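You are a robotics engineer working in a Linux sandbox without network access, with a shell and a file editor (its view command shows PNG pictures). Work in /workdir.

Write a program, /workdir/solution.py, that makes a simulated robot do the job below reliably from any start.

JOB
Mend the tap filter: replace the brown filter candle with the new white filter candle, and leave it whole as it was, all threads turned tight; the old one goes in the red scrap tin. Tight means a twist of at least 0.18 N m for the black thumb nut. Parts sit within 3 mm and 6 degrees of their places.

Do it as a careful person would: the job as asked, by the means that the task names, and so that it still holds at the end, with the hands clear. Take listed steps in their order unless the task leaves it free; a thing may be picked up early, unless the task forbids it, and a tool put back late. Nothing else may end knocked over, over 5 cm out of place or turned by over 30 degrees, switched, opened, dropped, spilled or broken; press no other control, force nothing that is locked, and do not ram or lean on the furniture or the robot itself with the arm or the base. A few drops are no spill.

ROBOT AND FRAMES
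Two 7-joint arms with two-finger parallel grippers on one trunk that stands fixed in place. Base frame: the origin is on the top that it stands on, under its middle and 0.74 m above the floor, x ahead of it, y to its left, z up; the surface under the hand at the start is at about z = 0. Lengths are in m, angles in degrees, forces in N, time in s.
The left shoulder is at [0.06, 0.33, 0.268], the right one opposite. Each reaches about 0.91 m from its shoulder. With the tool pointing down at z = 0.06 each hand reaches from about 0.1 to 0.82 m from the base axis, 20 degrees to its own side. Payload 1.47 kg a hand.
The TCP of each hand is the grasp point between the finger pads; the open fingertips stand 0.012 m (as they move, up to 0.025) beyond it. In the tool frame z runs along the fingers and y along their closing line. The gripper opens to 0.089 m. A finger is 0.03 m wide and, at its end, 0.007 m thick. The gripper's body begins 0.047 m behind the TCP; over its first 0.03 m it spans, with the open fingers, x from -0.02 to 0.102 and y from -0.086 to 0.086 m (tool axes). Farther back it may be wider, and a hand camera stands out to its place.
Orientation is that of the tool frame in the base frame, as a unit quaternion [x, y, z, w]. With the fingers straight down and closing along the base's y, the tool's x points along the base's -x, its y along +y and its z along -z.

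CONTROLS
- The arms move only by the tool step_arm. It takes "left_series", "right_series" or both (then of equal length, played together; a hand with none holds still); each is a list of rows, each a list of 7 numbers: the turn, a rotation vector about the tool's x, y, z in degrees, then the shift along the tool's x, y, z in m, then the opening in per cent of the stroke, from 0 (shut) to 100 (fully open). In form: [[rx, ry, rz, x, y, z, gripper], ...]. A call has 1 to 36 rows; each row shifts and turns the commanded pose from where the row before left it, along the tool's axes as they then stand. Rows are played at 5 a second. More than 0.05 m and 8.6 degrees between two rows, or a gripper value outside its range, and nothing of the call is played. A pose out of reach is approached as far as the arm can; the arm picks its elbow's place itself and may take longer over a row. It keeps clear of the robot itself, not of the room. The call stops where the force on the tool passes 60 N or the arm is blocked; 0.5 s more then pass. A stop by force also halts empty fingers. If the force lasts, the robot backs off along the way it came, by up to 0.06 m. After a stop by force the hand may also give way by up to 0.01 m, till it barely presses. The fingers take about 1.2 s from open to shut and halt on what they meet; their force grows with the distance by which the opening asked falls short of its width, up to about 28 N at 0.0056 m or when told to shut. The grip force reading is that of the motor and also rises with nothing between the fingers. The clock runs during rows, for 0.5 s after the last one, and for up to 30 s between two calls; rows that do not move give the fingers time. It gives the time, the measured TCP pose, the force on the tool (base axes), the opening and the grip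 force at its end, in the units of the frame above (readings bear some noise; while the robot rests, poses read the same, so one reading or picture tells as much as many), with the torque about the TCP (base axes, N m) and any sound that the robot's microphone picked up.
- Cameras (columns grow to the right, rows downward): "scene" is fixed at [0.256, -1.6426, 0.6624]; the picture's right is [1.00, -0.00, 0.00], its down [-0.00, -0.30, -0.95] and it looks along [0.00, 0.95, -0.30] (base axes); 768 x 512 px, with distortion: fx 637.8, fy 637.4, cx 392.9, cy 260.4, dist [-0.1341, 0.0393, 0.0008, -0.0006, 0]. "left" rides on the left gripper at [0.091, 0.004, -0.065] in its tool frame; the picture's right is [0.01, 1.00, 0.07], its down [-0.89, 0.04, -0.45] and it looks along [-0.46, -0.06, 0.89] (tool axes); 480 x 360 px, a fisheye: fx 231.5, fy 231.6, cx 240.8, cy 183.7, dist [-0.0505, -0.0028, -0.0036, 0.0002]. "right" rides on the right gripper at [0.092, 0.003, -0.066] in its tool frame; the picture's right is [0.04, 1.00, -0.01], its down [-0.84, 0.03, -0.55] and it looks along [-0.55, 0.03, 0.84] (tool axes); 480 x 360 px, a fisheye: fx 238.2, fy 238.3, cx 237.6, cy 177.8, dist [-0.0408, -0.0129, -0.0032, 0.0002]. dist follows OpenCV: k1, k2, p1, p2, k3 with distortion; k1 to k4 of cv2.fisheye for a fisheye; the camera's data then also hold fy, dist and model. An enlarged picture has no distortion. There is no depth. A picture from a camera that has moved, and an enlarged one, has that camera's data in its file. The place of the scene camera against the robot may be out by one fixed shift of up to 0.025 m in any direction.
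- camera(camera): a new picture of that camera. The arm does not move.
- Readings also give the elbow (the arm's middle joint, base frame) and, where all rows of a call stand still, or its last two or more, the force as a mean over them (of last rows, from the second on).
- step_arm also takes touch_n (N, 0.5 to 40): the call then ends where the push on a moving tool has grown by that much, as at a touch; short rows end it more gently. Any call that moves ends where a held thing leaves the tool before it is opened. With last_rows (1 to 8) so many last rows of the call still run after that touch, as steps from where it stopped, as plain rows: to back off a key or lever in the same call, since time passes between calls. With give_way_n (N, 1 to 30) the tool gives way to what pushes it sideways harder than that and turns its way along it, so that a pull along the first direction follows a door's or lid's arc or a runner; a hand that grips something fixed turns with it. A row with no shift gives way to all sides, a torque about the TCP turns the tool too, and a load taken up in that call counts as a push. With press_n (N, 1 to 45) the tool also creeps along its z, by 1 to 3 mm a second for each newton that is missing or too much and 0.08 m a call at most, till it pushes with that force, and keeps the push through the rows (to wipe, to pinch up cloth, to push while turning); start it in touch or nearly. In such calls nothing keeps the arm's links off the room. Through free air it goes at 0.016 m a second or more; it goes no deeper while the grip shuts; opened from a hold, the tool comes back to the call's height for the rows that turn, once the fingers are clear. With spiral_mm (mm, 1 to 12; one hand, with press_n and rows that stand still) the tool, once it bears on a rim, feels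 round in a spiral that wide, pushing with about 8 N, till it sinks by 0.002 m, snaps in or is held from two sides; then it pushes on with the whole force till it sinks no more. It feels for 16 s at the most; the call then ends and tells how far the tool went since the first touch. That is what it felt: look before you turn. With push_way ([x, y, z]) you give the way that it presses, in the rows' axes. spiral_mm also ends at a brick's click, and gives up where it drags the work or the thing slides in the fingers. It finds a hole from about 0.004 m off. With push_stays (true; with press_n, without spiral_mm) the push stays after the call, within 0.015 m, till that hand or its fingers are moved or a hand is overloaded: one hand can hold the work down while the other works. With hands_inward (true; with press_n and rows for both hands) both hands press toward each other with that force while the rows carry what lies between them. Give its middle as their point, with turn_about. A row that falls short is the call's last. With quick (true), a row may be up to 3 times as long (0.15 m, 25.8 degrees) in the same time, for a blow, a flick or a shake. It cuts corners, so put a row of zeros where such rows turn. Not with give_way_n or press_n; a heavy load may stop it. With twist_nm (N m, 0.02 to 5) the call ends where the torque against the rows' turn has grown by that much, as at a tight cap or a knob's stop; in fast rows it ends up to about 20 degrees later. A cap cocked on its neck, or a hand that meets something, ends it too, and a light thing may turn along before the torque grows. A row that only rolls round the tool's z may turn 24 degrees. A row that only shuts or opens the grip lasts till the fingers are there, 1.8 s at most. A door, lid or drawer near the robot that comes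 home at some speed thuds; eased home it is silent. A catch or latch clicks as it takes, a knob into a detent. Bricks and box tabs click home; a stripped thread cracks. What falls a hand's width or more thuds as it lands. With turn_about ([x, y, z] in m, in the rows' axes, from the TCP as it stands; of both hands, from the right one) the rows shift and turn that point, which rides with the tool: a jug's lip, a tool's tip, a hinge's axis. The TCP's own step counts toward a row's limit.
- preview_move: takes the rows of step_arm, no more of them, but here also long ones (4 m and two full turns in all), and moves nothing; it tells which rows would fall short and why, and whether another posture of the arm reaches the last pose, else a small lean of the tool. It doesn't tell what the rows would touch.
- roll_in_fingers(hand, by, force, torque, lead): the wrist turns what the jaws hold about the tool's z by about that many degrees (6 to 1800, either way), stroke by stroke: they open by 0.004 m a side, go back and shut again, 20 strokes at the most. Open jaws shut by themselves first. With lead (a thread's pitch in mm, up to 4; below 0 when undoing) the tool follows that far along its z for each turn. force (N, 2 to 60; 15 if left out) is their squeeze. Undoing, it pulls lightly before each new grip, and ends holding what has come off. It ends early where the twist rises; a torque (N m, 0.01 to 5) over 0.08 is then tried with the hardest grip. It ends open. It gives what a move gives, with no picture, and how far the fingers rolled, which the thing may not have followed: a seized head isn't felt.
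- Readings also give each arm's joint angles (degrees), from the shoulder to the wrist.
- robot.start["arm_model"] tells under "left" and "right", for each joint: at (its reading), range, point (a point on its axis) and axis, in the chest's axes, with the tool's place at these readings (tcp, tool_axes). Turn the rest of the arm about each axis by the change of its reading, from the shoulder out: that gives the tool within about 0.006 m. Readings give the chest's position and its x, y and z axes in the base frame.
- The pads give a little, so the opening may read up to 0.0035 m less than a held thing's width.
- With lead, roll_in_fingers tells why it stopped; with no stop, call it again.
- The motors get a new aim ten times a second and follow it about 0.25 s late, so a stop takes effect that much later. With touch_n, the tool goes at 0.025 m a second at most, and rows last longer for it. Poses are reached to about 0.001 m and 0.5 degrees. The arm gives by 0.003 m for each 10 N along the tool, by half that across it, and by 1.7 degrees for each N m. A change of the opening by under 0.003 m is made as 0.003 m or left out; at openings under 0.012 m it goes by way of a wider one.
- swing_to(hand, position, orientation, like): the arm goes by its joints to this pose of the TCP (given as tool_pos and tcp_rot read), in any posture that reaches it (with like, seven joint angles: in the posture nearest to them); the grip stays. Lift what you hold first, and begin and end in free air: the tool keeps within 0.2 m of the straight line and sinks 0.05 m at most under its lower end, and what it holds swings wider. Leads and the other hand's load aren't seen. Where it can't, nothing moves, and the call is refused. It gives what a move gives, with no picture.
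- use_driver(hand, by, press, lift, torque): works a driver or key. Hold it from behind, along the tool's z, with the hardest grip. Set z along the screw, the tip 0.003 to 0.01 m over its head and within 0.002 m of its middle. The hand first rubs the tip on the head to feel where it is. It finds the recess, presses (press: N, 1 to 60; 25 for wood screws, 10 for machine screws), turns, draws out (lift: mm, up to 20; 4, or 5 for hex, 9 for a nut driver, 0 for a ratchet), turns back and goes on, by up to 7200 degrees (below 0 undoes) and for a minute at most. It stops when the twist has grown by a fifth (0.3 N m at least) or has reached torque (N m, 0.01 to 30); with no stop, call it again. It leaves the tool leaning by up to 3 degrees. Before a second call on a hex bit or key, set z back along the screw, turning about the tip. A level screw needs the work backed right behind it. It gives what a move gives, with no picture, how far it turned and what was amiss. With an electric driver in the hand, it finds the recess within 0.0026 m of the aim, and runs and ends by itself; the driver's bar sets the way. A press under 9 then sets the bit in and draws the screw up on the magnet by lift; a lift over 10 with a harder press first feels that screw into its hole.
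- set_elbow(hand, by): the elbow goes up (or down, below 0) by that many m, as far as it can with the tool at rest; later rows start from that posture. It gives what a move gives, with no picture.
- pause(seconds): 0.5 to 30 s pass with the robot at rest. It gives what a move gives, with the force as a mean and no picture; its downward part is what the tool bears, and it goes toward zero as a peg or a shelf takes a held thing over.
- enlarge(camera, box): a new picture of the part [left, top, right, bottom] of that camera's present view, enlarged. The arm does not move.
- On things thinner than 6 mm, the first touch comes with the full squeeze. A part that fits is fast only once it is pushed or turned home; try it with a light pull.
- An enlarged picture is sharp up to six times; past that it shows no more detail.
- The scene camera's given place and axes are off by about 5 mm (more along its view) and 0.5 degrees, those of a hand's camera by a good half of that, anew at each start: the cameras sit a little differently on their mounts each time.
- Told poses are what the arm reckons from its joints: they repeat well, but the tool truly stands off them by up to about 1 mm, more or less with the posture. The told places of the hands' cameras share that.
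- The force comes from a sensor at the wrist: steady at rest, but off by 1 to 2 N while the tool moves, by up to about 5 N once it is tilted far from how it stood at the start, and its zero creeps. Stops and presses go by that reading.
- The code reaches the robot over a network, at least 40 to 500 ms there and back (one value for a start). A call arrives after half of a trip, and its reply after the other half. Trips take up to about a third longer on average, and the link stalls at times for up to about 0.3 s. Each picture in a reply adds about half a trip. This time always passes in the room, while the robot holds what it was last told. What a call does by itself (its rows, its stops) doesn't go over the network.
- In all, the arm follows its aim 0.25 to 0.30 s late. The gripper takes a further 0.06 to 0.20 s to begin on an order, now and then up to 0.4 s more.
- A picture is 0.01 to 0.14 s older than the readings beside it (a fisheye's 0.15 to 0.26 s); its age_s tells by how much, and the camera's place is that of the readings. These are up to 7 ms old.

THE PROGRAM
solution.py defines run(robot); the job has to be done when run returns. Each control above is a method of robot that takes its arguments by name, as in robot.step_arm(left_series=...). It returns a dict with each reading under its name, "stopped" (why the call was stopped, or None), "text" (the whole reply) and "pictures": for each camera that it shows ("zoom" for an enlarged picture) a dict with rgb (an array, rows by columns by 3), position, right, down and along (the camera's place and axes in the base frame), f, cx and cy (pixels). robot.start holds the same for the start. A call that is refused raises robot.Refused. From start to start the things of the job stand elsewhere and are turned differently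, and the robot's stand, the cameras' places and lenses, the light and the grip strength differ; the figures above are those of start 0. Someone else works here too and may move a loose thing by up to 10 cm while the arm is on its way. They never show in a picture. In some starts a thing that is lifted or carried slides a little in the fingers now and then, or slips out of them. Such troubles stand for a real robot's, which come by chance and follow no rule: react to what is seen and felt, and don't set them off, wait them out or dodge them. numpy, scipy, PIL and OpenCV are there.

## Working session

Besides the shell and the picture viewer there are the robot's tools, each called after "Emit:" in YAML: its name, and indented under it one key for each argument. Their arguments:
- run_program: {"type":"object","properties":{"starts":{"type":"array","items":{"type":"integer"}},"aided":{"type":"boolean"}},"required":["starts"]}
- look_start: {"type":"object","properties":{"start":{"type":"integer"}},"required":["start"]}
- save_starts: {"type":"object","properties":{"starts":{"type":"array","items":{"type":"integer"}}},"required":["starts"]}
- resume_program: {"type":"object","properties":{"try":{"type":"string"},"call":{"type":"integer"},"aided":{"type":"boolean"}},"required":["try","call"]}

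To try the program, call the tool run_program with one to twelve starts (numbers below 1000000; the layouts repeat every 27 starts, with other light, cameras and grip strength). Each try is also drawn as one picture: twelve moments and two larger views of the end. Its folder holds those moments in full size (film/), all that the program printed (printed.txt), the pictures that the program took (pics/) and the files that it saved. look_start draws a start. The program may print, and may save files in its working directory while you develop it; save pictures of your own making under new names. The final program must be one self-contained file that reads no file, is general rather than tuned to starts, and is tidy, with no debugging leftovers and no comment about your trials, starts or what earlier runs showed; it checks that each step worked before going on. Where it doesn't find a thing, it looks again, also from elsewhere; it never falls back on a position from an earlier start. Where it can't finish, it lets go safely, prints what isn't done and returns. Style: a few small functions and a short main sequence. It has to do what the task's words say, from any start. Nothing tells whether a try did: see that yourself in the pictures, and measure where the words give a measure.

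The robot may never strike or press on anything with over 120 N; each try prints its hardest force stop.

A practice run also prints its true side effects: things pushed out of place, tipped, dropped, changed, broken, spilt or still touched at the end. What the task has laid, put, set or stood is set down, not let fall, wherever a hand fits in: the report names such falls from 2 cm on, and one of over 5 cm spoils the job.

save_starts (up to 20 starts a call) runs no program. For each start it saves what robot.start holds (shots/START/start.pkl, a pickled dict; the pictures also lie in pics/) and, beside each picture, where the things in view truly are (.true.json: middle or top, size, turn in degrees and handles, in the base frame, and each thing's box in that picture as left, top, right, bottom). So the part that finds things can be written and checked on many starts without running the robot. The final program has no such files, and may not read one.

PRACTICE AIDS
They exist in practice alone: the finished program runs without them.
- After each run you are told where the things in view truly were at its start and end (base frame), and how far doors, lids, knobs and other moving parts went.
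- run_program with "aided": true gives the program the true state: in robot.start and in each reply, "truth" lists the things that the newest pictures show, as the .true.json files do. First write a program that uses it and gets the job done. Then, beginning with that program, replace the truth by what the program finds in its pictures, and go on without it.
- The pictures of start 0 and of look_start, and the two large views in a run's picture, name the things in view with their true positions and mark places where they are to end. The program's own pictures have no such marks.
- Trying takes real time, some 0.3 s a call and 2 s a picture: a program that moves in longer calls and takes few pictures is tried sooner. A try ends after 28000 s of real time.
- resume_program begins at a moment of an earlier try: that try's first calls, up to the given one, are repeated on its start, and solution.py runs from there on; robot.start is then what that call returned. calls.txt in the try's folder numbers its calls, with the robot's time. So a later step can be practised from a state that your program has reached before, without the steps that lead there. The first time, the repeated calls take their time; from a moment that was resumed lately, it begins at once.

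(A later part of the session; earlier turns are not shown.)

Emit:
run_program:
  starts: [0,1,7]
  aided: true

```text
start 0: the program ran to its end; ended at 88 s after 45 calls; force stops 0; side effects: none; picture: runs/008_start0/film.png
truly, at the start (base frame, m): blue filter foot middle [0.282, -0.153, 0.089], turned -46.0 degrees; white filter candle middle [0.141, 0.051, 0.058], turned -46.0 degrees; clear filter tube middle [0.282, -0.153, 0.086], turned -46.0 degrees; blue filter lid middle [0.282, -0.153, 0.147], turned -46.0 degrees; black thumb nut middle [0.282, -0.153, 0.169], turned -44.0 degrees; brown filter candle middle [0.282, -0.153, 0.086], turned -46.0 degrees; scrap top [0.405, -0.312, 0.004], turned -52.0 degrees; tap filter leaflet middle [0.502, 0.04, 0.133], turned -60.0 degrees; red scrap tin middle [0.405, -0.312, 0.014], turned -52.0 degrees; candle board middle [0.166, 0.056, 0.013], turned -11.0 degrees
truly, at the end (base frame, m): blue filter foot middle [0.282, -0.153, 0.089], turned -46.0 degrees; white filter candle middle [0.141, 0.051, 0.058], turned -46.0 degrees; clear filter tube middle [0.282, -0.153, 0.086], turned -46.0 degrees; blue filter lid middle [0.282, -0.153, 0.147], turned -46.0 degrees; black thumb nut middle [0.282, -0.153, 0.169], turned -44.0 degrees; brown filter candle middle [0.282, -0.153, 0.086], turned -46.0 degrees; scrap top [0.405, -0.312, 0.004], turned -52.0 degrees; red scrap tin middle [0.405, -0.312, 0.014], turned -52.0 degrees; tap filter leaflet middle [0.502, 0.04, 0.133], turned -60.0 degrees; candle board middle [0.166, 0.056, 0.013], turned -11.0 degrees; brown gift mailer middle [0.278, -0.118, -0.139], turned -93.0 degrees; brown gift mailer front wall middle [0.191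, -0.114, -0.139], turned to 0.0 degrees (shut 90.0, open 0.0)
truly, parts that move: brown gift mailer front wall turns from 90 (shut) to 0 (open) degrees: 0 at the start, 0 to 0 on the way, 0 at the end
CRASH KeyError('tilt')

start 1: the program ran to its end; ended at 757 s after 452 calls; force stops 0; side effects: none; picture: runs/008_start1/film.png
truly, at the start (base frame, m): blue filter foot middle [0.293, -0.035, 0.074], turned -111.0 degrees; white filter candle middle [0.295, 0.269, 0.045], turned -171.0 degrees; clear filter tube middle [0.293, -0.035, 0.071], turned -111.0 degrees; blue filter lid middle [0.293, -0.035, 0.127], turned -111.0 degrees; black thumb nut middle [0.293, -0.035, 0.146], turned -111.0 degrees; brown filter candle middle [0.293, -0.035, 0.071], turned -111.0 degrees; scrap top [0.308, -0.267, -0.004], turned -76.0 degrees; red scrap tin middle [0.308, -0.267, 0.007], turned -76.0 degrees; tap filter leaflet middle [0.595, -0.05, 0.125], turned -85.0 degrees; candle board middle [0.314, 0.246, 0.004], turned -66.0 degrees
truly, at the end (base frame, m): blue filter foot middle [0.306, -0.046, 0.074], turned -99.0 degrees; white filter candle middle [0.306, -0.046, 0.071], turned 158.0 degrees; clear filter tube middle [0.306, -0.046, 0.071], turned -86.0 degrees; blue filter lid middle [0.306, -0.046, 0.127], turned -173.0 degrees; black thumb nut middle [0.306, -0.046, 0.146], turned -98.0 degrees; brown filter candle middle [0.307, -0.263, 0.04], turned -127.0 degrees; scrap top [0.308, -0.267, -0.004], turned -76.0 degrees; pink wrapped soap middle [0.27, 0.609, 0.01], turned -79.0 degrees

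start 7: the program ran to its end; ended at 89 s after 47 calls; force stops 0; side effects: none; picture: runs/008_start7/film.png
truly, at the start (base frame, m): blue filter foot middle [0.51, 0.093, 0.08], turned -2.0 degrees; white filter candle middle [0.322, -0.035, 0.049], turned -107.0 degrees; clear filter tube middle [0.51, 0.093, 0.077], turned -2.0 degrees; blue filter lid middle [0.51, 0.093, 0.137], turned -2.0 degrees; black thumb nut middle [0.51, 0.093, 0.16], turned -10.0 degrees; brown filter candle middle [0.51, 0.093, 0.077], turned -2.0 degrees; scrap top [0.786, 0.022, -0.004], turned 3.0 degrees; tap filter leaflet middle [0.555, 0.32, 0.124], turned 0.0 degrees; candle board middle [0.264, -0.018, 0.005], turned 30.0 degrees
truly, at the end (base frame, m): blue filter foot middle [0.51, 0.093, 0.08], turned -2.0 degrees; white filter candle middle [0.322, -0.035, 0.049], turned -107.0 degrees; clear filter tube middle [0.51, 0.093, 0.077], turned -2.0 degrees; blue filter lid middle [0.51, 0.093, 0.137], turned -2.0 degrees; black thumb nut middle [0.51, 0.093, 0.16], turned -10.0 degrees; brown filter candle middle [0.51, 0.093, 0.077], turned -2.0 degrees; scrap top [0.786, 0.022, -0.004], turned 3.0 degrees; tap filter leaflet middle [0.555, 0.32, 0.124], turned 0.0 degrees; candle board middle [0.264, -0.018, 0.005], turned 30.0 degrees; red scrap tin middle [0.786, 0.022, 0.007], turned 3.0 degrees; brown gift mailer lid middle [0.599, 0.17, -0.147], turned to -0.0 degrees (shut 90.0, open 0.0); brown gift mailer left outer wall middle [0.391, 0.13, -0.147], turned to -0.0 degrees (shut 90.0, open 0.0)
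truly, parts that move: brown gift mailer lid turns from 90 (shut) to 0 (open) degrees: -0 at the start, -0 to -0 on the way, -0 at the end; brown gift mailer left outer wall turns from 90 (shut) to 0 (open) degrees: -0 at the start, -0 to -0 on the way, -0 at the end
CRASH KeyError('tilt')
```

```bash
cd /workdir; for s in 0 1 7; do echo "--- $s"; grep -v "^   c" runs/008_start$s/log.txt | cut -c1-170 | head -30; done
```

```text
--- 0
## survey c0 t0
  search#1 231 score 0.77 [281.0, -150.0, 0.0]
  search#2 169 score 0.77 [140.0, 48.0, 6.0]
 = survey err [-1.0, 3.0, 0.0] scale 1.000 true 1.040 err [-1.0, -3.0, -6.5] tilt 0.0 true 0 [ 0.3743341  -0.31625551  0.        ] [0.405, -0.312, 0.004]
## measure left c17 t31
  search#3 3 score 0.79 [281.0, -151.5, 5.0]
  search#4 3 score 0.79 [282.5, -153.0, 5.0]
  search#5 3 score 0.79 [281.0, -154.5, 5.0]
  search#6 3 score 0.79 [281.0, -154.5, 5.0]
  fit#7 support 0.76 moved [0.5, 1.3, -1.1] scale 1.0447 cam [-0.3, -1.2, -2.1] [-0.27  0.16 -0.07]
 = measure left err [-0.5, -0.2, -1.1] scale 1.045 true 1.040
## measure right c35 t66
  search#8 3 score 0.77 [286.0, -156.2, -6.1]
!! CRASH Traceback (most recent call last):
  File "solution.py", line 1043, in run
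    try: _run(_Robot(robot))
         ~~~~^^^^^^^^^^^^^^^
  File "solution.py", line 950, in run
    bench.measure(worker, .003)
    ~~~~~~~~~~~~~^^^^^^^^^^^^^^
  File "solution.py", line 1024, in g
    try: r = f(*a, **kw)
             ~^^^^^^^^^^
  File "solution.py", line 636, in measure
    self.spot_filter(hand)
    ~~~~~~~~~~~~~~~~^^^^^^
  File "solution.py", line 647, in spot_filter
    view = hand.look()
  File "solution.py", line 423, in look
    return self.view(self.robot.camera(camera=self.side)["pictures"][self.side])
--- 1
## survey c0 t0
  search#1 241 score 0.71 [290.0, -36.0, 0.0]
  search#2 180 score 0.70 [299.0, 261.0, 6.0]
 = survey err [-3.0, -1.0, 8.0] scale 1.000 true 0.958 err [4.0, -8.0, 6.5] tilt 0.0 true 0 [ 0.30606863 -0.26406085  0.        ] [0.308, -0.267, -0.004]
## measure left c17 t30
  search#3 3 score 0.66 [290.0, -33.0, -5.0]
  search#4 3 score 0.59 [293.0, -31.5, -5.0]
  search#5 3 score 0.60 [297.5, -36.0, -5.0]
  search#6 3 score 0.64 [294.5, -39.0, -5.0]
  fit#7 support 0.80 moved [-0.9, 3.8, -5.5] scale 0.9465 cam [2.2, -0.1, 0.5] [-0.02  0.2   0.16]
 = measure left err [0.6, -0.2, 2.5] scale 0.946 true 0.958
## measure right c35 t62
  search#8 3 score 0.79 [292.1, -33.7, -5.5]
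  search#9 3 score 0.75 [293.6, -35.2, -5.5]
  search#10 3 score 0.83 [293.6, -35.2, -5.5]
  search#11 3 score 0.81 [293.6, -35.2, -5.5]
  fit#12 support 0.78 moved [-0.2, 0.3, -0.4] scale 0.9993 cam [-0.1, -0.7, 1.1] [-0.21 -0.24  0.21]
 = measure right err [0.4, 0.1, 2.1] scale 0.946 true 0.958
## unscrew c54 t91
  search#13 3 score 0.83 [293.4, -34.9, -5.9]
  fit#14 support 0.79 moved [-0.1, 0.0, 0.0]
 = locate_filter right err [0.3, 0.1, 2.1] scale 0.946 true 0.958
 = locate right thumb nut err [0.3, 0.1, 0.6] tilt 0.0 true 0
# steady left right c58 t96
  search#15 3 score 0.82 [293.3, -34.9, -5.9]
  fit#16 support 0.77 moved [0.1, 0.1, 0.0]
 = locate_filter right err [0.4, 0.2, 2.1] scale 0.946 true 0.958
!! SETBACK the fingers did not get hold of the thumb nut
# unsteady left c129 t243
  T blue filter foot [0.293, -0.035, 0.074] -> [0.305, -0.045, 0.074] yaw -98.0 tilt 0
--- 7
## survey c0 t0
  search#1 193 score 0.81 [509.0, 90.0, 0.0]
  search#2 123 score 0.77 [323.0, -36.0, 6.0]
 = survey err [-1.0, -3.0, 9.0] scale 1.000 true 1.034 err [1.0, -1.0, 2.5] tilt 0.0 true 0 [0.77985668 0.01786782 0.        ] [0.786, 0.022, -0.004]
## measure right c17 t33
  search#3 3 score 0.77 [507.5, 91.5, 5.0]
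  search#4 3 score 0.71 [507.5, 91.5, 0.0]
  search#5 3 score 0.80 [510.5, 96.0, 0.0]
  search#6 3 score 0.82 [512.0, 93.0, 0.0]
  fit#7 support 0.74 moved [-2.3, -0.2, -5.5] scale 1.0214 cam [2.6, -1.4, 1.6] [ 0.08 -0.25  0.18]
 = measure right err [-0.3, -0.2, 3.5] scale 1.021 true 1.034
## measure left c33 t61
  search#8 3 score 0.80 [508.2, 95.8, -0.5]
  search#9 3 score 0.77 [511.2, 94.3, -0.5]
!! CRASH Traceback (most recent call last):
  File "solution.py", line 1043, in run
    try: _run(_Robot(robot))
         ~~~~^^^^^^^^^^^^^^^
  File "solution.py", line 950, in run
    bench.measure(worker, .003)
    ~~~~~~~~~~~~~^^^^^^^^^^^^^^
  File "solution.py", line 1024, in g
    try: r = f(*a, **kw)
             ~^^^^^^^^^^
  File "solution.py", line 636, in measure
    self.spot_filter(hand)
    ~~~~~~~~~~~~~~~~^^^^^^
  File "solution.py", line 647, in spot_filter
    view = hand.look()
  File "solution.py", line 423, in look
```

```bash
cd /workdir && wc -l src/*.py && cat src/a_geom.py src/b_vision.py src/c_table.py
```

```text
   93 src/a_geom.py
  174 src/b_vision.py
   44 src/c_table.py
  142 src/d_hand.py
  506 src/e_job.py
   87 src/z_dev.py
   20 src/zz_tmp.py
 1066 total
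"""Mend the tap filter: take it apart, scrap the brown candle, build it up with the white one.

All parts of the filter are turned shapes on one rod. They are found and measured by laying
their outlines over the pictures of the hand cameras. Poses are 4 x 4 matrices in the base
frame, lengths are in m and angles in degrees.
"""
from collections import namedtuple
from functools import cached_property
from itertools import product

import cv2
import numpy as np
from numpy.linalg import inv, norm
from scipy import ndimage
from scipy.spatial.transform import Rotation

# A shape is a list of drums round one axis. A solid drum hides what lies behind it; of its
# edges, those named are looked for: t(op), b(ottom), s(ides). The true scale is measured.
Drum = namedtuple("Drum", "radius low high edges solid", defaults=("tbs", True))
FOOT = [Drum(.062, .0015, .018), Drum(.052, .018, .031, ""), Drum(.0232, .031, .036, "b"),
        Drum(.004, .037, .170, "s"), Drum(.0031, .170, .172, "t")]
CANDLE = [Drum(.0177, 0, .091), Drum(.006, .091, .091, "t", False)]
TUBE = [Drum(.028, 0, .1035, solid=False), Drum(.0238, 0, .1035, "t", False)]
LID = [Drum(.023, 0, .0055, "b"), Drum(.029, .0055, .0145), Drum(.0155, .0145, .0238),
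       Drum(.0052, .0238, .0238, "t", False)]
NUT = [Drum(.0092, 0, .004, "b"), Drum(.0127, .004, .0165), Drum(.0048, .0165, .0165, "t", False)]
FOOT_TOP, ROD_TOP = .031, .172

STROKE = .089
X, Y, UP = np.eye(3)


class Setback(Exception):
    """A step did not work out."""


# ---------------------------------------------------------------- geometry

def pose(position=(0, 0, 0), turn=(0, 0, 0)):
    result = np.eye(4)
    result[:3, :3] = Rotation.from_rotvec(turn, degrees=True).as_matrix()
    result[:3, 3] = position
    return result


def turn_of(frame):
    return Rotation.from_matrix(frame[:3, :3]).as_rotvec(degrees=True)


def part_of(step, share):
    return pose(step[:3, 3] * share, turn_of(step) * share)


def transform(frame, points):
    return points @ frame[:3, :3].T + frame[:3, 3]


def raised(frame, height):
    return pose(UP * height) @ frame


def tool_pose(position, heading, lean=0):
    """Fingers down and leaning toward the heading, with the camera behind them."""
    return pose(position, UP * heading) @ pose(turn=Y * (180 - lean))


def bearing(vector):
    return np.degrees(np.arctan2(vector[1], vector[0]))


def heading_of(tool):
    return bearing(tool[:3, 1]) - 90


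def tilt_of(axis):
    return np.degrees(np.arccos(np.clip(axis[2], -1, 1)))


def wrapped(angle):
    return (angle + 180) % 360 - 180


def grid(span, step):
    """Points of a square round the origin in the xy plane."""
    line = np.arange(-round(span / step), round(span / step) + 1) * step
    return np.array([(x, y, 0) for x in line for y in line])


def fingertip(opening):
    """How far the fingertips stand beyond the TCP; they swing on links of 55 mm."""
    return np.sqrt(.055 ** 2 - (opening / 2 - .009) ** 2) - .030


# ---------------------------------------------------------------- seeing

class View:
    """A picture of a hand camera, with the pose of the camera and of its hand."""

    def __init__(self, picture, tool, opening, correction):
        self.picture, self.tool, self.opening = picture, tool, opening
        told = pose(picture["position"])
        told[:3, :3] = np.transpose([picture["right"], picture["down"], picture["along"]])
        self.camera = told @ correction
        self.size = np.array(picture["rgb"].shape[1::-1])

    def project(self, points, nudge=np.eye(4)):
        lens = self.picture
        local = transform(inv(self.camera @ nudge), points)
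        if lens.get("model") == "fisheye":
            off_axis = norm(local[..., :2], axis=-1) + 1e-9
            angle = np.minimum(np.arctan2(off_axis, local[..., 2]), 1.4)
            gain = angle * np.polyval([*lens["dist"][::-1], 1], angle ** 2) / off_axis
        else:
            gain = 1 / np.maximum(local[..., 2], 1e-3)
        focus = lens["f"], lens.get("fy", lens["f"])
        return local[..., :2] * gain[..., None] * focus + (lens["cx"], lens["cy"])

    def sample(self, image, pixels):
        return cv2.remap(image, pixels.astype(np.float32), None, cv2.INTER_LINEAR)

    def normals(self, points, tangents):
        along = self.project(points + tangents * 1e-4) - self.project(points)
        return along[:, ::-1] * (1, -1) / norm(along, axis=1, keepdims=True)

    def unhidden(self, points):
        """Which points the hand's own fingers and body leave in sight."""
        eye, ends = transform(inv(self.tool), self.camera[:3, 3]), transform(inv(self.tool), points)
        length = norm(ends - eye, axis=-1, keepdims=True)
        clear = np.ones(points.shape[:-1], bool)
        for distance in np.arange(.05, .16, .005):
            x, y, z = np.moveaxis(eye + (ends - eye) * np.minimum(distance / length, 1), -1, 0)
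            out, back = abs(y) - self.opening / 2, fingertip(self.opening) + .001 - z
            clear &= ~((abs(x) < .017) & (back > 0) & (out > -.0005) & (out < .008 + back / 3))
            clear &= ~((abs(x) < .04) & (z < -.045))
        return clear

    @cached_property
    def slopes(self):
        """Colour gradients, rows x columns x 6, in units of the picture's usual gradient."""
        tone = cv2.GaussianBlur(np.sqrt(self.picture["rgb"].astype(np.float32) + 10), (0, 0), 1.0)
        tone += 1.5 * (tone - tone.mean(axis=2, keepdims=True))
        both = np.dstack([cv2.Sobel(tone, -1, 1, 0), cv2.Sobel(tone, -1, 0, 1)])
        return both / max(np.median(norm(both, axis=2)), .5)

    @cached_property
    def edge_maps(self):
        """For eight directions of the normal, how surely (0 to 1) such an edge passes near a pixel."""
        power = (self.slopes ** 2).sum(axis=2) + 1e-6
        maps = []
        for angle in np.arange(8) * np.pi / 8:
            across = self.slopes[..., :3] * np.cos(angle) + self.slopes[..., 3:] * np.sin(angle)
            sure = ((across ** 2).sum(axis=2) / power) ** 4 * power / (power + 6)
            maps.append(cv2.GaussianBlur(cv2.dilate(sure, np.ones((3, 3))), (0, 0), 1.0))
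        return np.pad(np.array(maps)[:, 1:-1, 1:-1], ((0, 0), (1, 1), (1, 1)))


def outline(shape, frame, view, spacing):
    """Points and tangents, in the shape's own frame, of the edges that the view can show."""
    eye = transform(inv(frame), view.camera[:3, 3])
    points, tangents = [], []
    for drum in shape:
        count = int(np.clip(2 * np.pi * drum.radius, .06, .25) / spacing)
        angles = np.linspace(0, 2 * np.pi, count, endpoint=False)
        spokes = np.c_[np.cos(angles), np.sin(angles), 0 * angles]
        for edge, height in (("t", drum.high), ("b", drum.low)):
            if edge in drum.edges:
                points.append(spokes * drum.radius + UP * height)
                tangents.append(spokes[:, [1, 0, 2]] * (-1, 1, 0))
        if "s" in drum.edges and norm(eye[:2]) > 1.5 * drum.radius:
            heights = np.arange(drum.low + spacing, drum.high - spacing, 2 * spacing)
            for side in (-1, 1):
                angle = np.arctan2(eye[1], eye[0]) + side * np.arccos(drum.radius / norm(eye[:2]))
                points.append(np.outer(heights, UP) + (X * np.cos(angle) + Y * np.sin(angle)) * drum.radius)
                tangents.append(np.tile(UP, (len(heights), 1)))
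    points, tangents = np.vstack(points), np.vstack(tangents)
    sight = (eye - points) / norm(eye - points, axis=1, keepdims=True)
    rays = points[:, None] + sight[:, None] * np.r_[.001, .002, np.arange(.004, .17, .003)][:, None]
    radius, height = norm(rays[..., :2], axis=2), rays[..., 2]
    seen = view.unhidden(transform(frame, points))
    for drum in shape:
        if drum.solid:
            seen &= ~((radius < drum.radius - 1e-4) & (height > drum.low) & (height < drum.high)).any(axis=1)
    return points[seen], tangents[seen]


def match(view, shape, frame, shifts):
    """How well (0 to 1) the shape's outline lies on edges, for each small shift of its pose."""
    points, tangents = outline(shape, frame, view, .004)
    if len(points) < 20:
        return np.zeros(len(shifts))
    points, tangents = transform(frame, points), tangents @ frame[:3, :3].T
    direction = np.round(bearing(view.normals(points, tangents).T) / 22.5).astype(int) % 8
    rates = np.array([view.project(points + axis * .005) - view.project(points - axis * .005)
                      for axis in np.eye(3)]) / .01
    pixels = view.project(points) + np.tensordot(shifts, rates, 1)
    pixels = np.clip(np.round(pixels).astype(int), 0, view.size - 1)
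    return view.edge_maps[direction, pixels[..., 1], pixels[..., 0]].mean(axis=1)


def search(views, shape, frames, shifts):
    """The score and the pose of the best match among the shifted frames; the two best views count."""
    best = 0, frames[0]
    for frame in frames:
        scores = np.sort([match(view, shape, frame, shifts) for view in views], axis=0)[-2:].mean(axis=0)
        if scores.max() > best[0]:
            best = scores.max(), pose(shifts[scores.argmax()]) @ frame
    return best


def nearest_edges(view, points, tangents, reach):
    """For outline points: the edge pixels found within reach of them, the normals and the strengths."""
    pixels, normals = view.project(points), view.normals(points, tangents)
    width = max(2.5, reach * view.picture["f"] / norm(points.mean(axis=0) - view.camera[:3, 3]))
    offsets = np.linspace(-1.5, 1.5, 61) * width
    slopes = view.sample(view.slopes, pixels[:, None] + normals[:, None] * offsets[:, None])
    slopes = slopes.reshape(len(points), -1, 2, 3)
    across = norm(np.einsum("pojc,pj->poc", slopes, normals), axis=2)
    strength = across * (across / (norm(slopes, axis=(2, 3)) + 1e-6)) ** 4
    peaks = (across >= np.roll(across, 1, axis=1)) & (across > np.roll(across, -1, axis=1))
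    peaks[:, [0, -1]] = False
    chosen = (peaks * strength / (strength + 6) * np.exp(-(offsets / width) ** 2 / 2)).argmax(axis=1)
    return pixels + normals * offsets[chosen, None], normals, (peaks * strength)[np.arange(len(points)), chosen]


Fit = namedtuple("Fit", "frame scale correction support")


def fit(views, shape, frame, shift, tilt=(0, 0), scale=0, camera=(0, 0), reach=.003):
    """Draw a shape's outline onto the edges in the views.

    shift and tilt (along and about the shape's axes), scale and camera (its shift and turn on the
    hand) tell how far each may be off. support is the share of the outline that lies on edges.
    """
    doubt = np.r_[shift, tilt, scale, [camera[0]] * 3, [camera[1]] * 3]

    def unpack(guess):
        values = guess * doubt
        return frame @ pose(values[:3], (*values[3:5], 0)), 1 + values[5], pose(values[6:9], values[9:])

    def misses(guess, edges):
        placed, size, nudge = unpack(guess)
        return np.concatenate([((view.project(transform(placed, points * size), nudge) - pixels) * normals).sum(axis=1)
                               for view, points, pixels, normals, _ in edges])

    guess = np.zeros(12)
    outlines = [(view, *outline(shape, frame, view, .0015)) for view in views]
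    outlines = [entry for entry in outlines if len(entry[1]) > 20]
    if not outlines:
        return Fit(*unpack(guess), 0)
    for width in np.geomspace(reach, .0005, 7):
        placed, size, nudge = unpack(guess)
        edges = []
        for view, points, tangents in outlines:
            apparent = view.camera @ inv(view.camera @ nudge) @ placed
            edges.append((view, points, *nearest_edges(
                view, transform(apparent, points * size), tangents @ apparent[:3, :3].T, width)))
        strength = np.concatenate([entry[4] for entry in edges])
        miss = misses(guess, edges)
        rates = np.transpose([(misses(guess + step, edges) - miss) / .01 for step in np.eye(12) * .01])
        for _ in range(5):
            weight = .2 * strength ** 2 / (strength ** 2 + 9) / (1 + (miss * .0006 / width) ** 2) ** 2
            step = -np.linalg.solve(rates.T * weight @ rates + np.eye(12), rates.T @ (weight * miss) + guess)
            guess, miss = guess + step, miss + rates @ step
    shown = np.concatenate([((pixels > 0) & (pixels < view.size)).all(axis=1) for view, _, pixels, _, _ in edges])
    return Fit(*unpack(guess), ((abs(miss) < 1.5) & (strength > 1.5)).sum() / max(shown.sum(), len(shown) / 2))


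CELL = .005
CELLS = np.stack(np.meshgrid(np.arange(0, 1, CELL), np.arange(-.7, .55, CELL), [0.], indexing="ij"), -1)[:, :, 0]


def table_colours(view, height):
    """Masks over CELLS, taken at that height: in sight, like the table's wood, and red."""
    points = CELLS + UP * height
    rgb = view.sample(cv2.GaussianBlur(view.picture["rgb"], (0, 0), 1.2), view.project(points))
    seen = view.unhidden(points) & (rgb.max(axis=2) > 14)
    red_green, green_blue = np.moveaxis(-np.diff(np.log(rgb + 8.), axis=2), 2, 0)
    hue, depth = bearing((red_green, green_blue)), np.hypot(red_green, green_blue)
    steep = norm(points[..., :2] - view.camera[:2, 3], axis=2) < 1.5 * view.camera[2, 3]
    warm = seen & steep & (red_green > .12) & (red_green < .8) & (green_blue > -.05)
    wood = seen & steep & warm.any()
    if warm.any():
        wood &= (abs(hue - np.median(hue[warm])) < 12) & (abs(depth / np.median(depth[warm]) - 1) < .5)
    return seen, wood, seen & (red_green > .75) & (hue < 36) & ~wood


def find_tin(view, table):
    """The middle of the red patch that has the size of the scrap tin, or None."""
    seen, _, red = table_colours(view, table + .02)
    patches, count = ndimage.label(ndimage.binary_closing(red, iterations=2))
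    cut_off = ndimage.binary_dilation(ndimage.binary_opening(~seen, iterations=2), iterations=2, border_value=1)
    for index in range(1, count + 1):
        middle, sides, _ = cv2.minAreaRect(CELLS[patches == index][:, :2].astype(np.float32))
        if .09 < min(sides) < .14 and .125 < max(sides) < .185 and not cut_off[patches == index].any():
            return np.array([*middle, table])
    return None


def distance_to(mask):
    return ndimage.distance_transform_edt(~mask) * CELL


def cell_of(point):
    index = np.round((point[:2] - CELLS[0, 0, :2]) / CELL).astype(int)
    return tuple(np.clip(index, 0, np.array(CELLS.shape[:2]) - 1))


def cells_near(point, radius):
    return norm(CELLS[..., :2] - point[:2], axis=2) < radius
```

```bash
cd /workdir && cat src/d_hand.py
```

```text
# ---------------------------------------------------------------- one arm

class Hand:
    """Moves one arm and works its camera. aim is the commanded pose, load the part held, hold its pose in the tool."""

    def __init__(self, robot, side):
        self.robot, self.side, self.reading = robot, side, robot.start
        self.sense = 1 if side == "left" else -1
        self.shoulder = np.add(robot.start["chest position"], robot.start["arm_model"][side]["point"][0])
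        self.aim, self.opening, self.resting = self.tool, STROKE, False
        self.load, self.hold, self.correction = None, None, np.eye(4)
        self.first_view = self.view(robot.start["pictures"][side])

    def read(self, name):
        return np.array(self.reading[f"{self.side}_{name}"])

    @property
    def tool(self):
        return pose(self.read("tool_pos"), Rotation.from_quat(self.read("tcp_rot")).as_rotvec(degrees=True))

    @property
    def wrist(self):
        """The last joint's angle, counted like a heading."""
        return self.sense * self.read("joint angles")[6]

    def to_flange(self, tool):
        return transform(tool, -.247 * UP) - self.shoulder

    def wrist_at(self, tool):
        return wrapped(heading_of(tool) - bearing(self.to_flange(tool)) - 180)

    def strain(self, tool):
        """A cost of a pose: about 1 where the arm is nearly stretched, folded or wound up."""
        span = self.to_flange(tool)
        along = span @ tool[:3, 2]
        stretch = np.hypot(along, np.sqrt(span @ span - along ** 2) - .076)
        return (max(stretch - .57, .22 - stretch, 0) / .06) ** 4 + (self.wrist_at(tool) / 160) ** 8

    def play(self, steps, **options):
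        """Play steps, given in the tool's frame. True if the call was stopped."""
        for first in range(0, len(steps), 36):
            chunk = steps[first:first + 36]
            percent = 100 * np.clip(self.opening / STROKE, 0, 1)
            rows = [np.r_[turn_of(step), step[:3, 3], percent].round(6).tolist() for step in chunk]
            self.reading = self.robot.step_arm(**{f"{self.side}_series": rows}, **options)
            self.aim = np.linalg.multi_dot([self.aim, *chunk])
            error = inv(self.aim) @ self.tool
            astray = self.reading["stopped"] or norm(error[:3, 3]) > .004 or norm(turn_of(error)) > 2
            self.aim = self.aim @ part_of(error, 1 if astray else .25)
            if self.load and self.read("grip_width") < self.load.width - .005:
                lost, self.load = self.load, None
                lost.frame, lost.astray = self.tool @ self.hold, True
                raise Setback(f"the {lost.name} left the fingers")
            if self.reading["stopped"]:
                return True
        return False

    def follow(self, poses, pace=.04, **options):
        """Go through the poses along straight lines, by at most pace a row. True if stopped."""
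        steps, here = [], self.aim
        for target in poses:
            start, whole = here, inv(here) @ target
            count = int(max(norm(whole[:3, 3]) / pace, norm(turn_of(whole)) / 8.4)) + 1
            for share in np.arange(1, count + 1) / count:
                steps.append(inv(here) @ start @ part_of(whole, share))
                here = here @ steps[-1]
        return self.play(steps, **options)

    def move(self, *poses, pace=.04):
        if self.follow(poses, pace) or norm((self.tool - poses[-1])[:3, 3]) > .015:
            raise Setback(f"the {self.side} arm did not get where it was sent")

    def feel(self, target, force=4, pace=.005):
        """Go slowly toward the target. True if something was touched on the way."""
        return self.follow([target], pace, touch_n=force)

    def roll(self, angle, lead=0, pace=23.9, **options):
        """Turn about the fingers' axis, clockwise from above, and advance by lead a turn."""
        count = int(abs(angle) / pace) + 1
        return self.play([pose(UP * lead * angle / count / 360, UP * angle / count)] * count, **options)

    def jaws(self, opening):
        self.opening = opening
        self.play([np.eye(4)])

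    def grip(self, part):
        self.jaws(part.width - .01)
        if abs(self.read("grip_width") - part.width) > .004:
            raise Setback(f"the fingers did not get hold of the {part.name}")

    def release(self):
        part, self.load = self.load, None
        part.frame = self.tool @ self.hold
        self.jaws(part.width + .02)

    def overhead(self, direction, wrist=0):
        """A pose high above the table, in that direction from the shoulder."""
        return tool_pose(transform(pose(self.shoulder, UP * direction), np.array([.28, 0, .1])), direction + 180 + wrist)

    def swing(self, target):
        """Go by the joints, with the elbow up, from one high pose to another."""
        like = [-self.sense * bearing(self.to_flange(target)), -30, 0, 110, 0, 95, self.sense * self.wrist_at(target)]
        self.reading = self.robot.swing_to(hand=self.side, position=target[:3, 3].tolist(), like=np.array(like).tolist(),
                                           orientation=Rotation.from_matrix(target[:3, :3]).as_quat().tolist())
        self.aim, self.resting = self.tool, False

    def view(self, picture):
        return View(picture, self.tool, self.read("grip_width"), self.correction)

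    def look(self):
        self.reading = self.robot.pause(seconds=.5)
        return self.view(self.robot.camera(camera=self.side)["pictures"][self.side])

    def close_up(self, shape, frame):
        """An enlarged view of a shape at that pose."""
        corners = np.array([(x * (drum.radius + .004), y * (drum.radius + .004), z) for drum in shape
                            for x, y in ((1, 0), (0, 1), (-1, 0), (0, -1), *product((-.7, .7), repeat=2))
                            for z in (drum.low, drum.high)])
        pixels = self.first_view.project(transform(self.first_view.tool @ inv(self.tool) @ frame, corners))
        size = self.first_view.size
        half = np.clip(np.ptp(pixels, axis=0).max() / 2 + 8, 50, size.min() / 2 - 1)
        middle = np.clip((pixels.min(axis=0) + pixels.max(axis=0)) / 2, half, size - half)
        box = np.r_[middle - half, middle + half].astype(int).tolist()
        return self.view(self.robot.enlarge(camera=self.side, box=box)["pictures"]["zoom"])


def hand_balls(opening):
    """The hand as balls (x, y, z, radius) in the tool's frame: fingers, knuckles, body, wrist and camera."""
    balls = [(0, 0, z, .048) for z in (-.09, -.14, -.19, -.24)] + [(.088, 0, -.07, .025), (.06, 0, -.1, .03)]
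    for side in (-1, 1):
        balls += [(0, side * (opening / 2 + .002), fingertip(opening) - .015, .015),
                  (0, side * (opening / 2 + .025), -.045, .022)]
    return np.array(balls)


def lift_needed(tool, balls, obstacles, margin):
    """How far the balls would have to rise to clear the obstacles, which are posts (x, y, top, radius)."""
    centres = transform(tool, balls[:, :3])
    gaps = norm(centres[:, None, :2] - obstacles[:, :2], axis=2) - balls[:, 3:] - obstacles[:, 3]
    return np.where(gaps < margin, obstacles[:, 2] + margin - centres[:, 2:] + balls[:, 3:], 0).max(initial=0)
```

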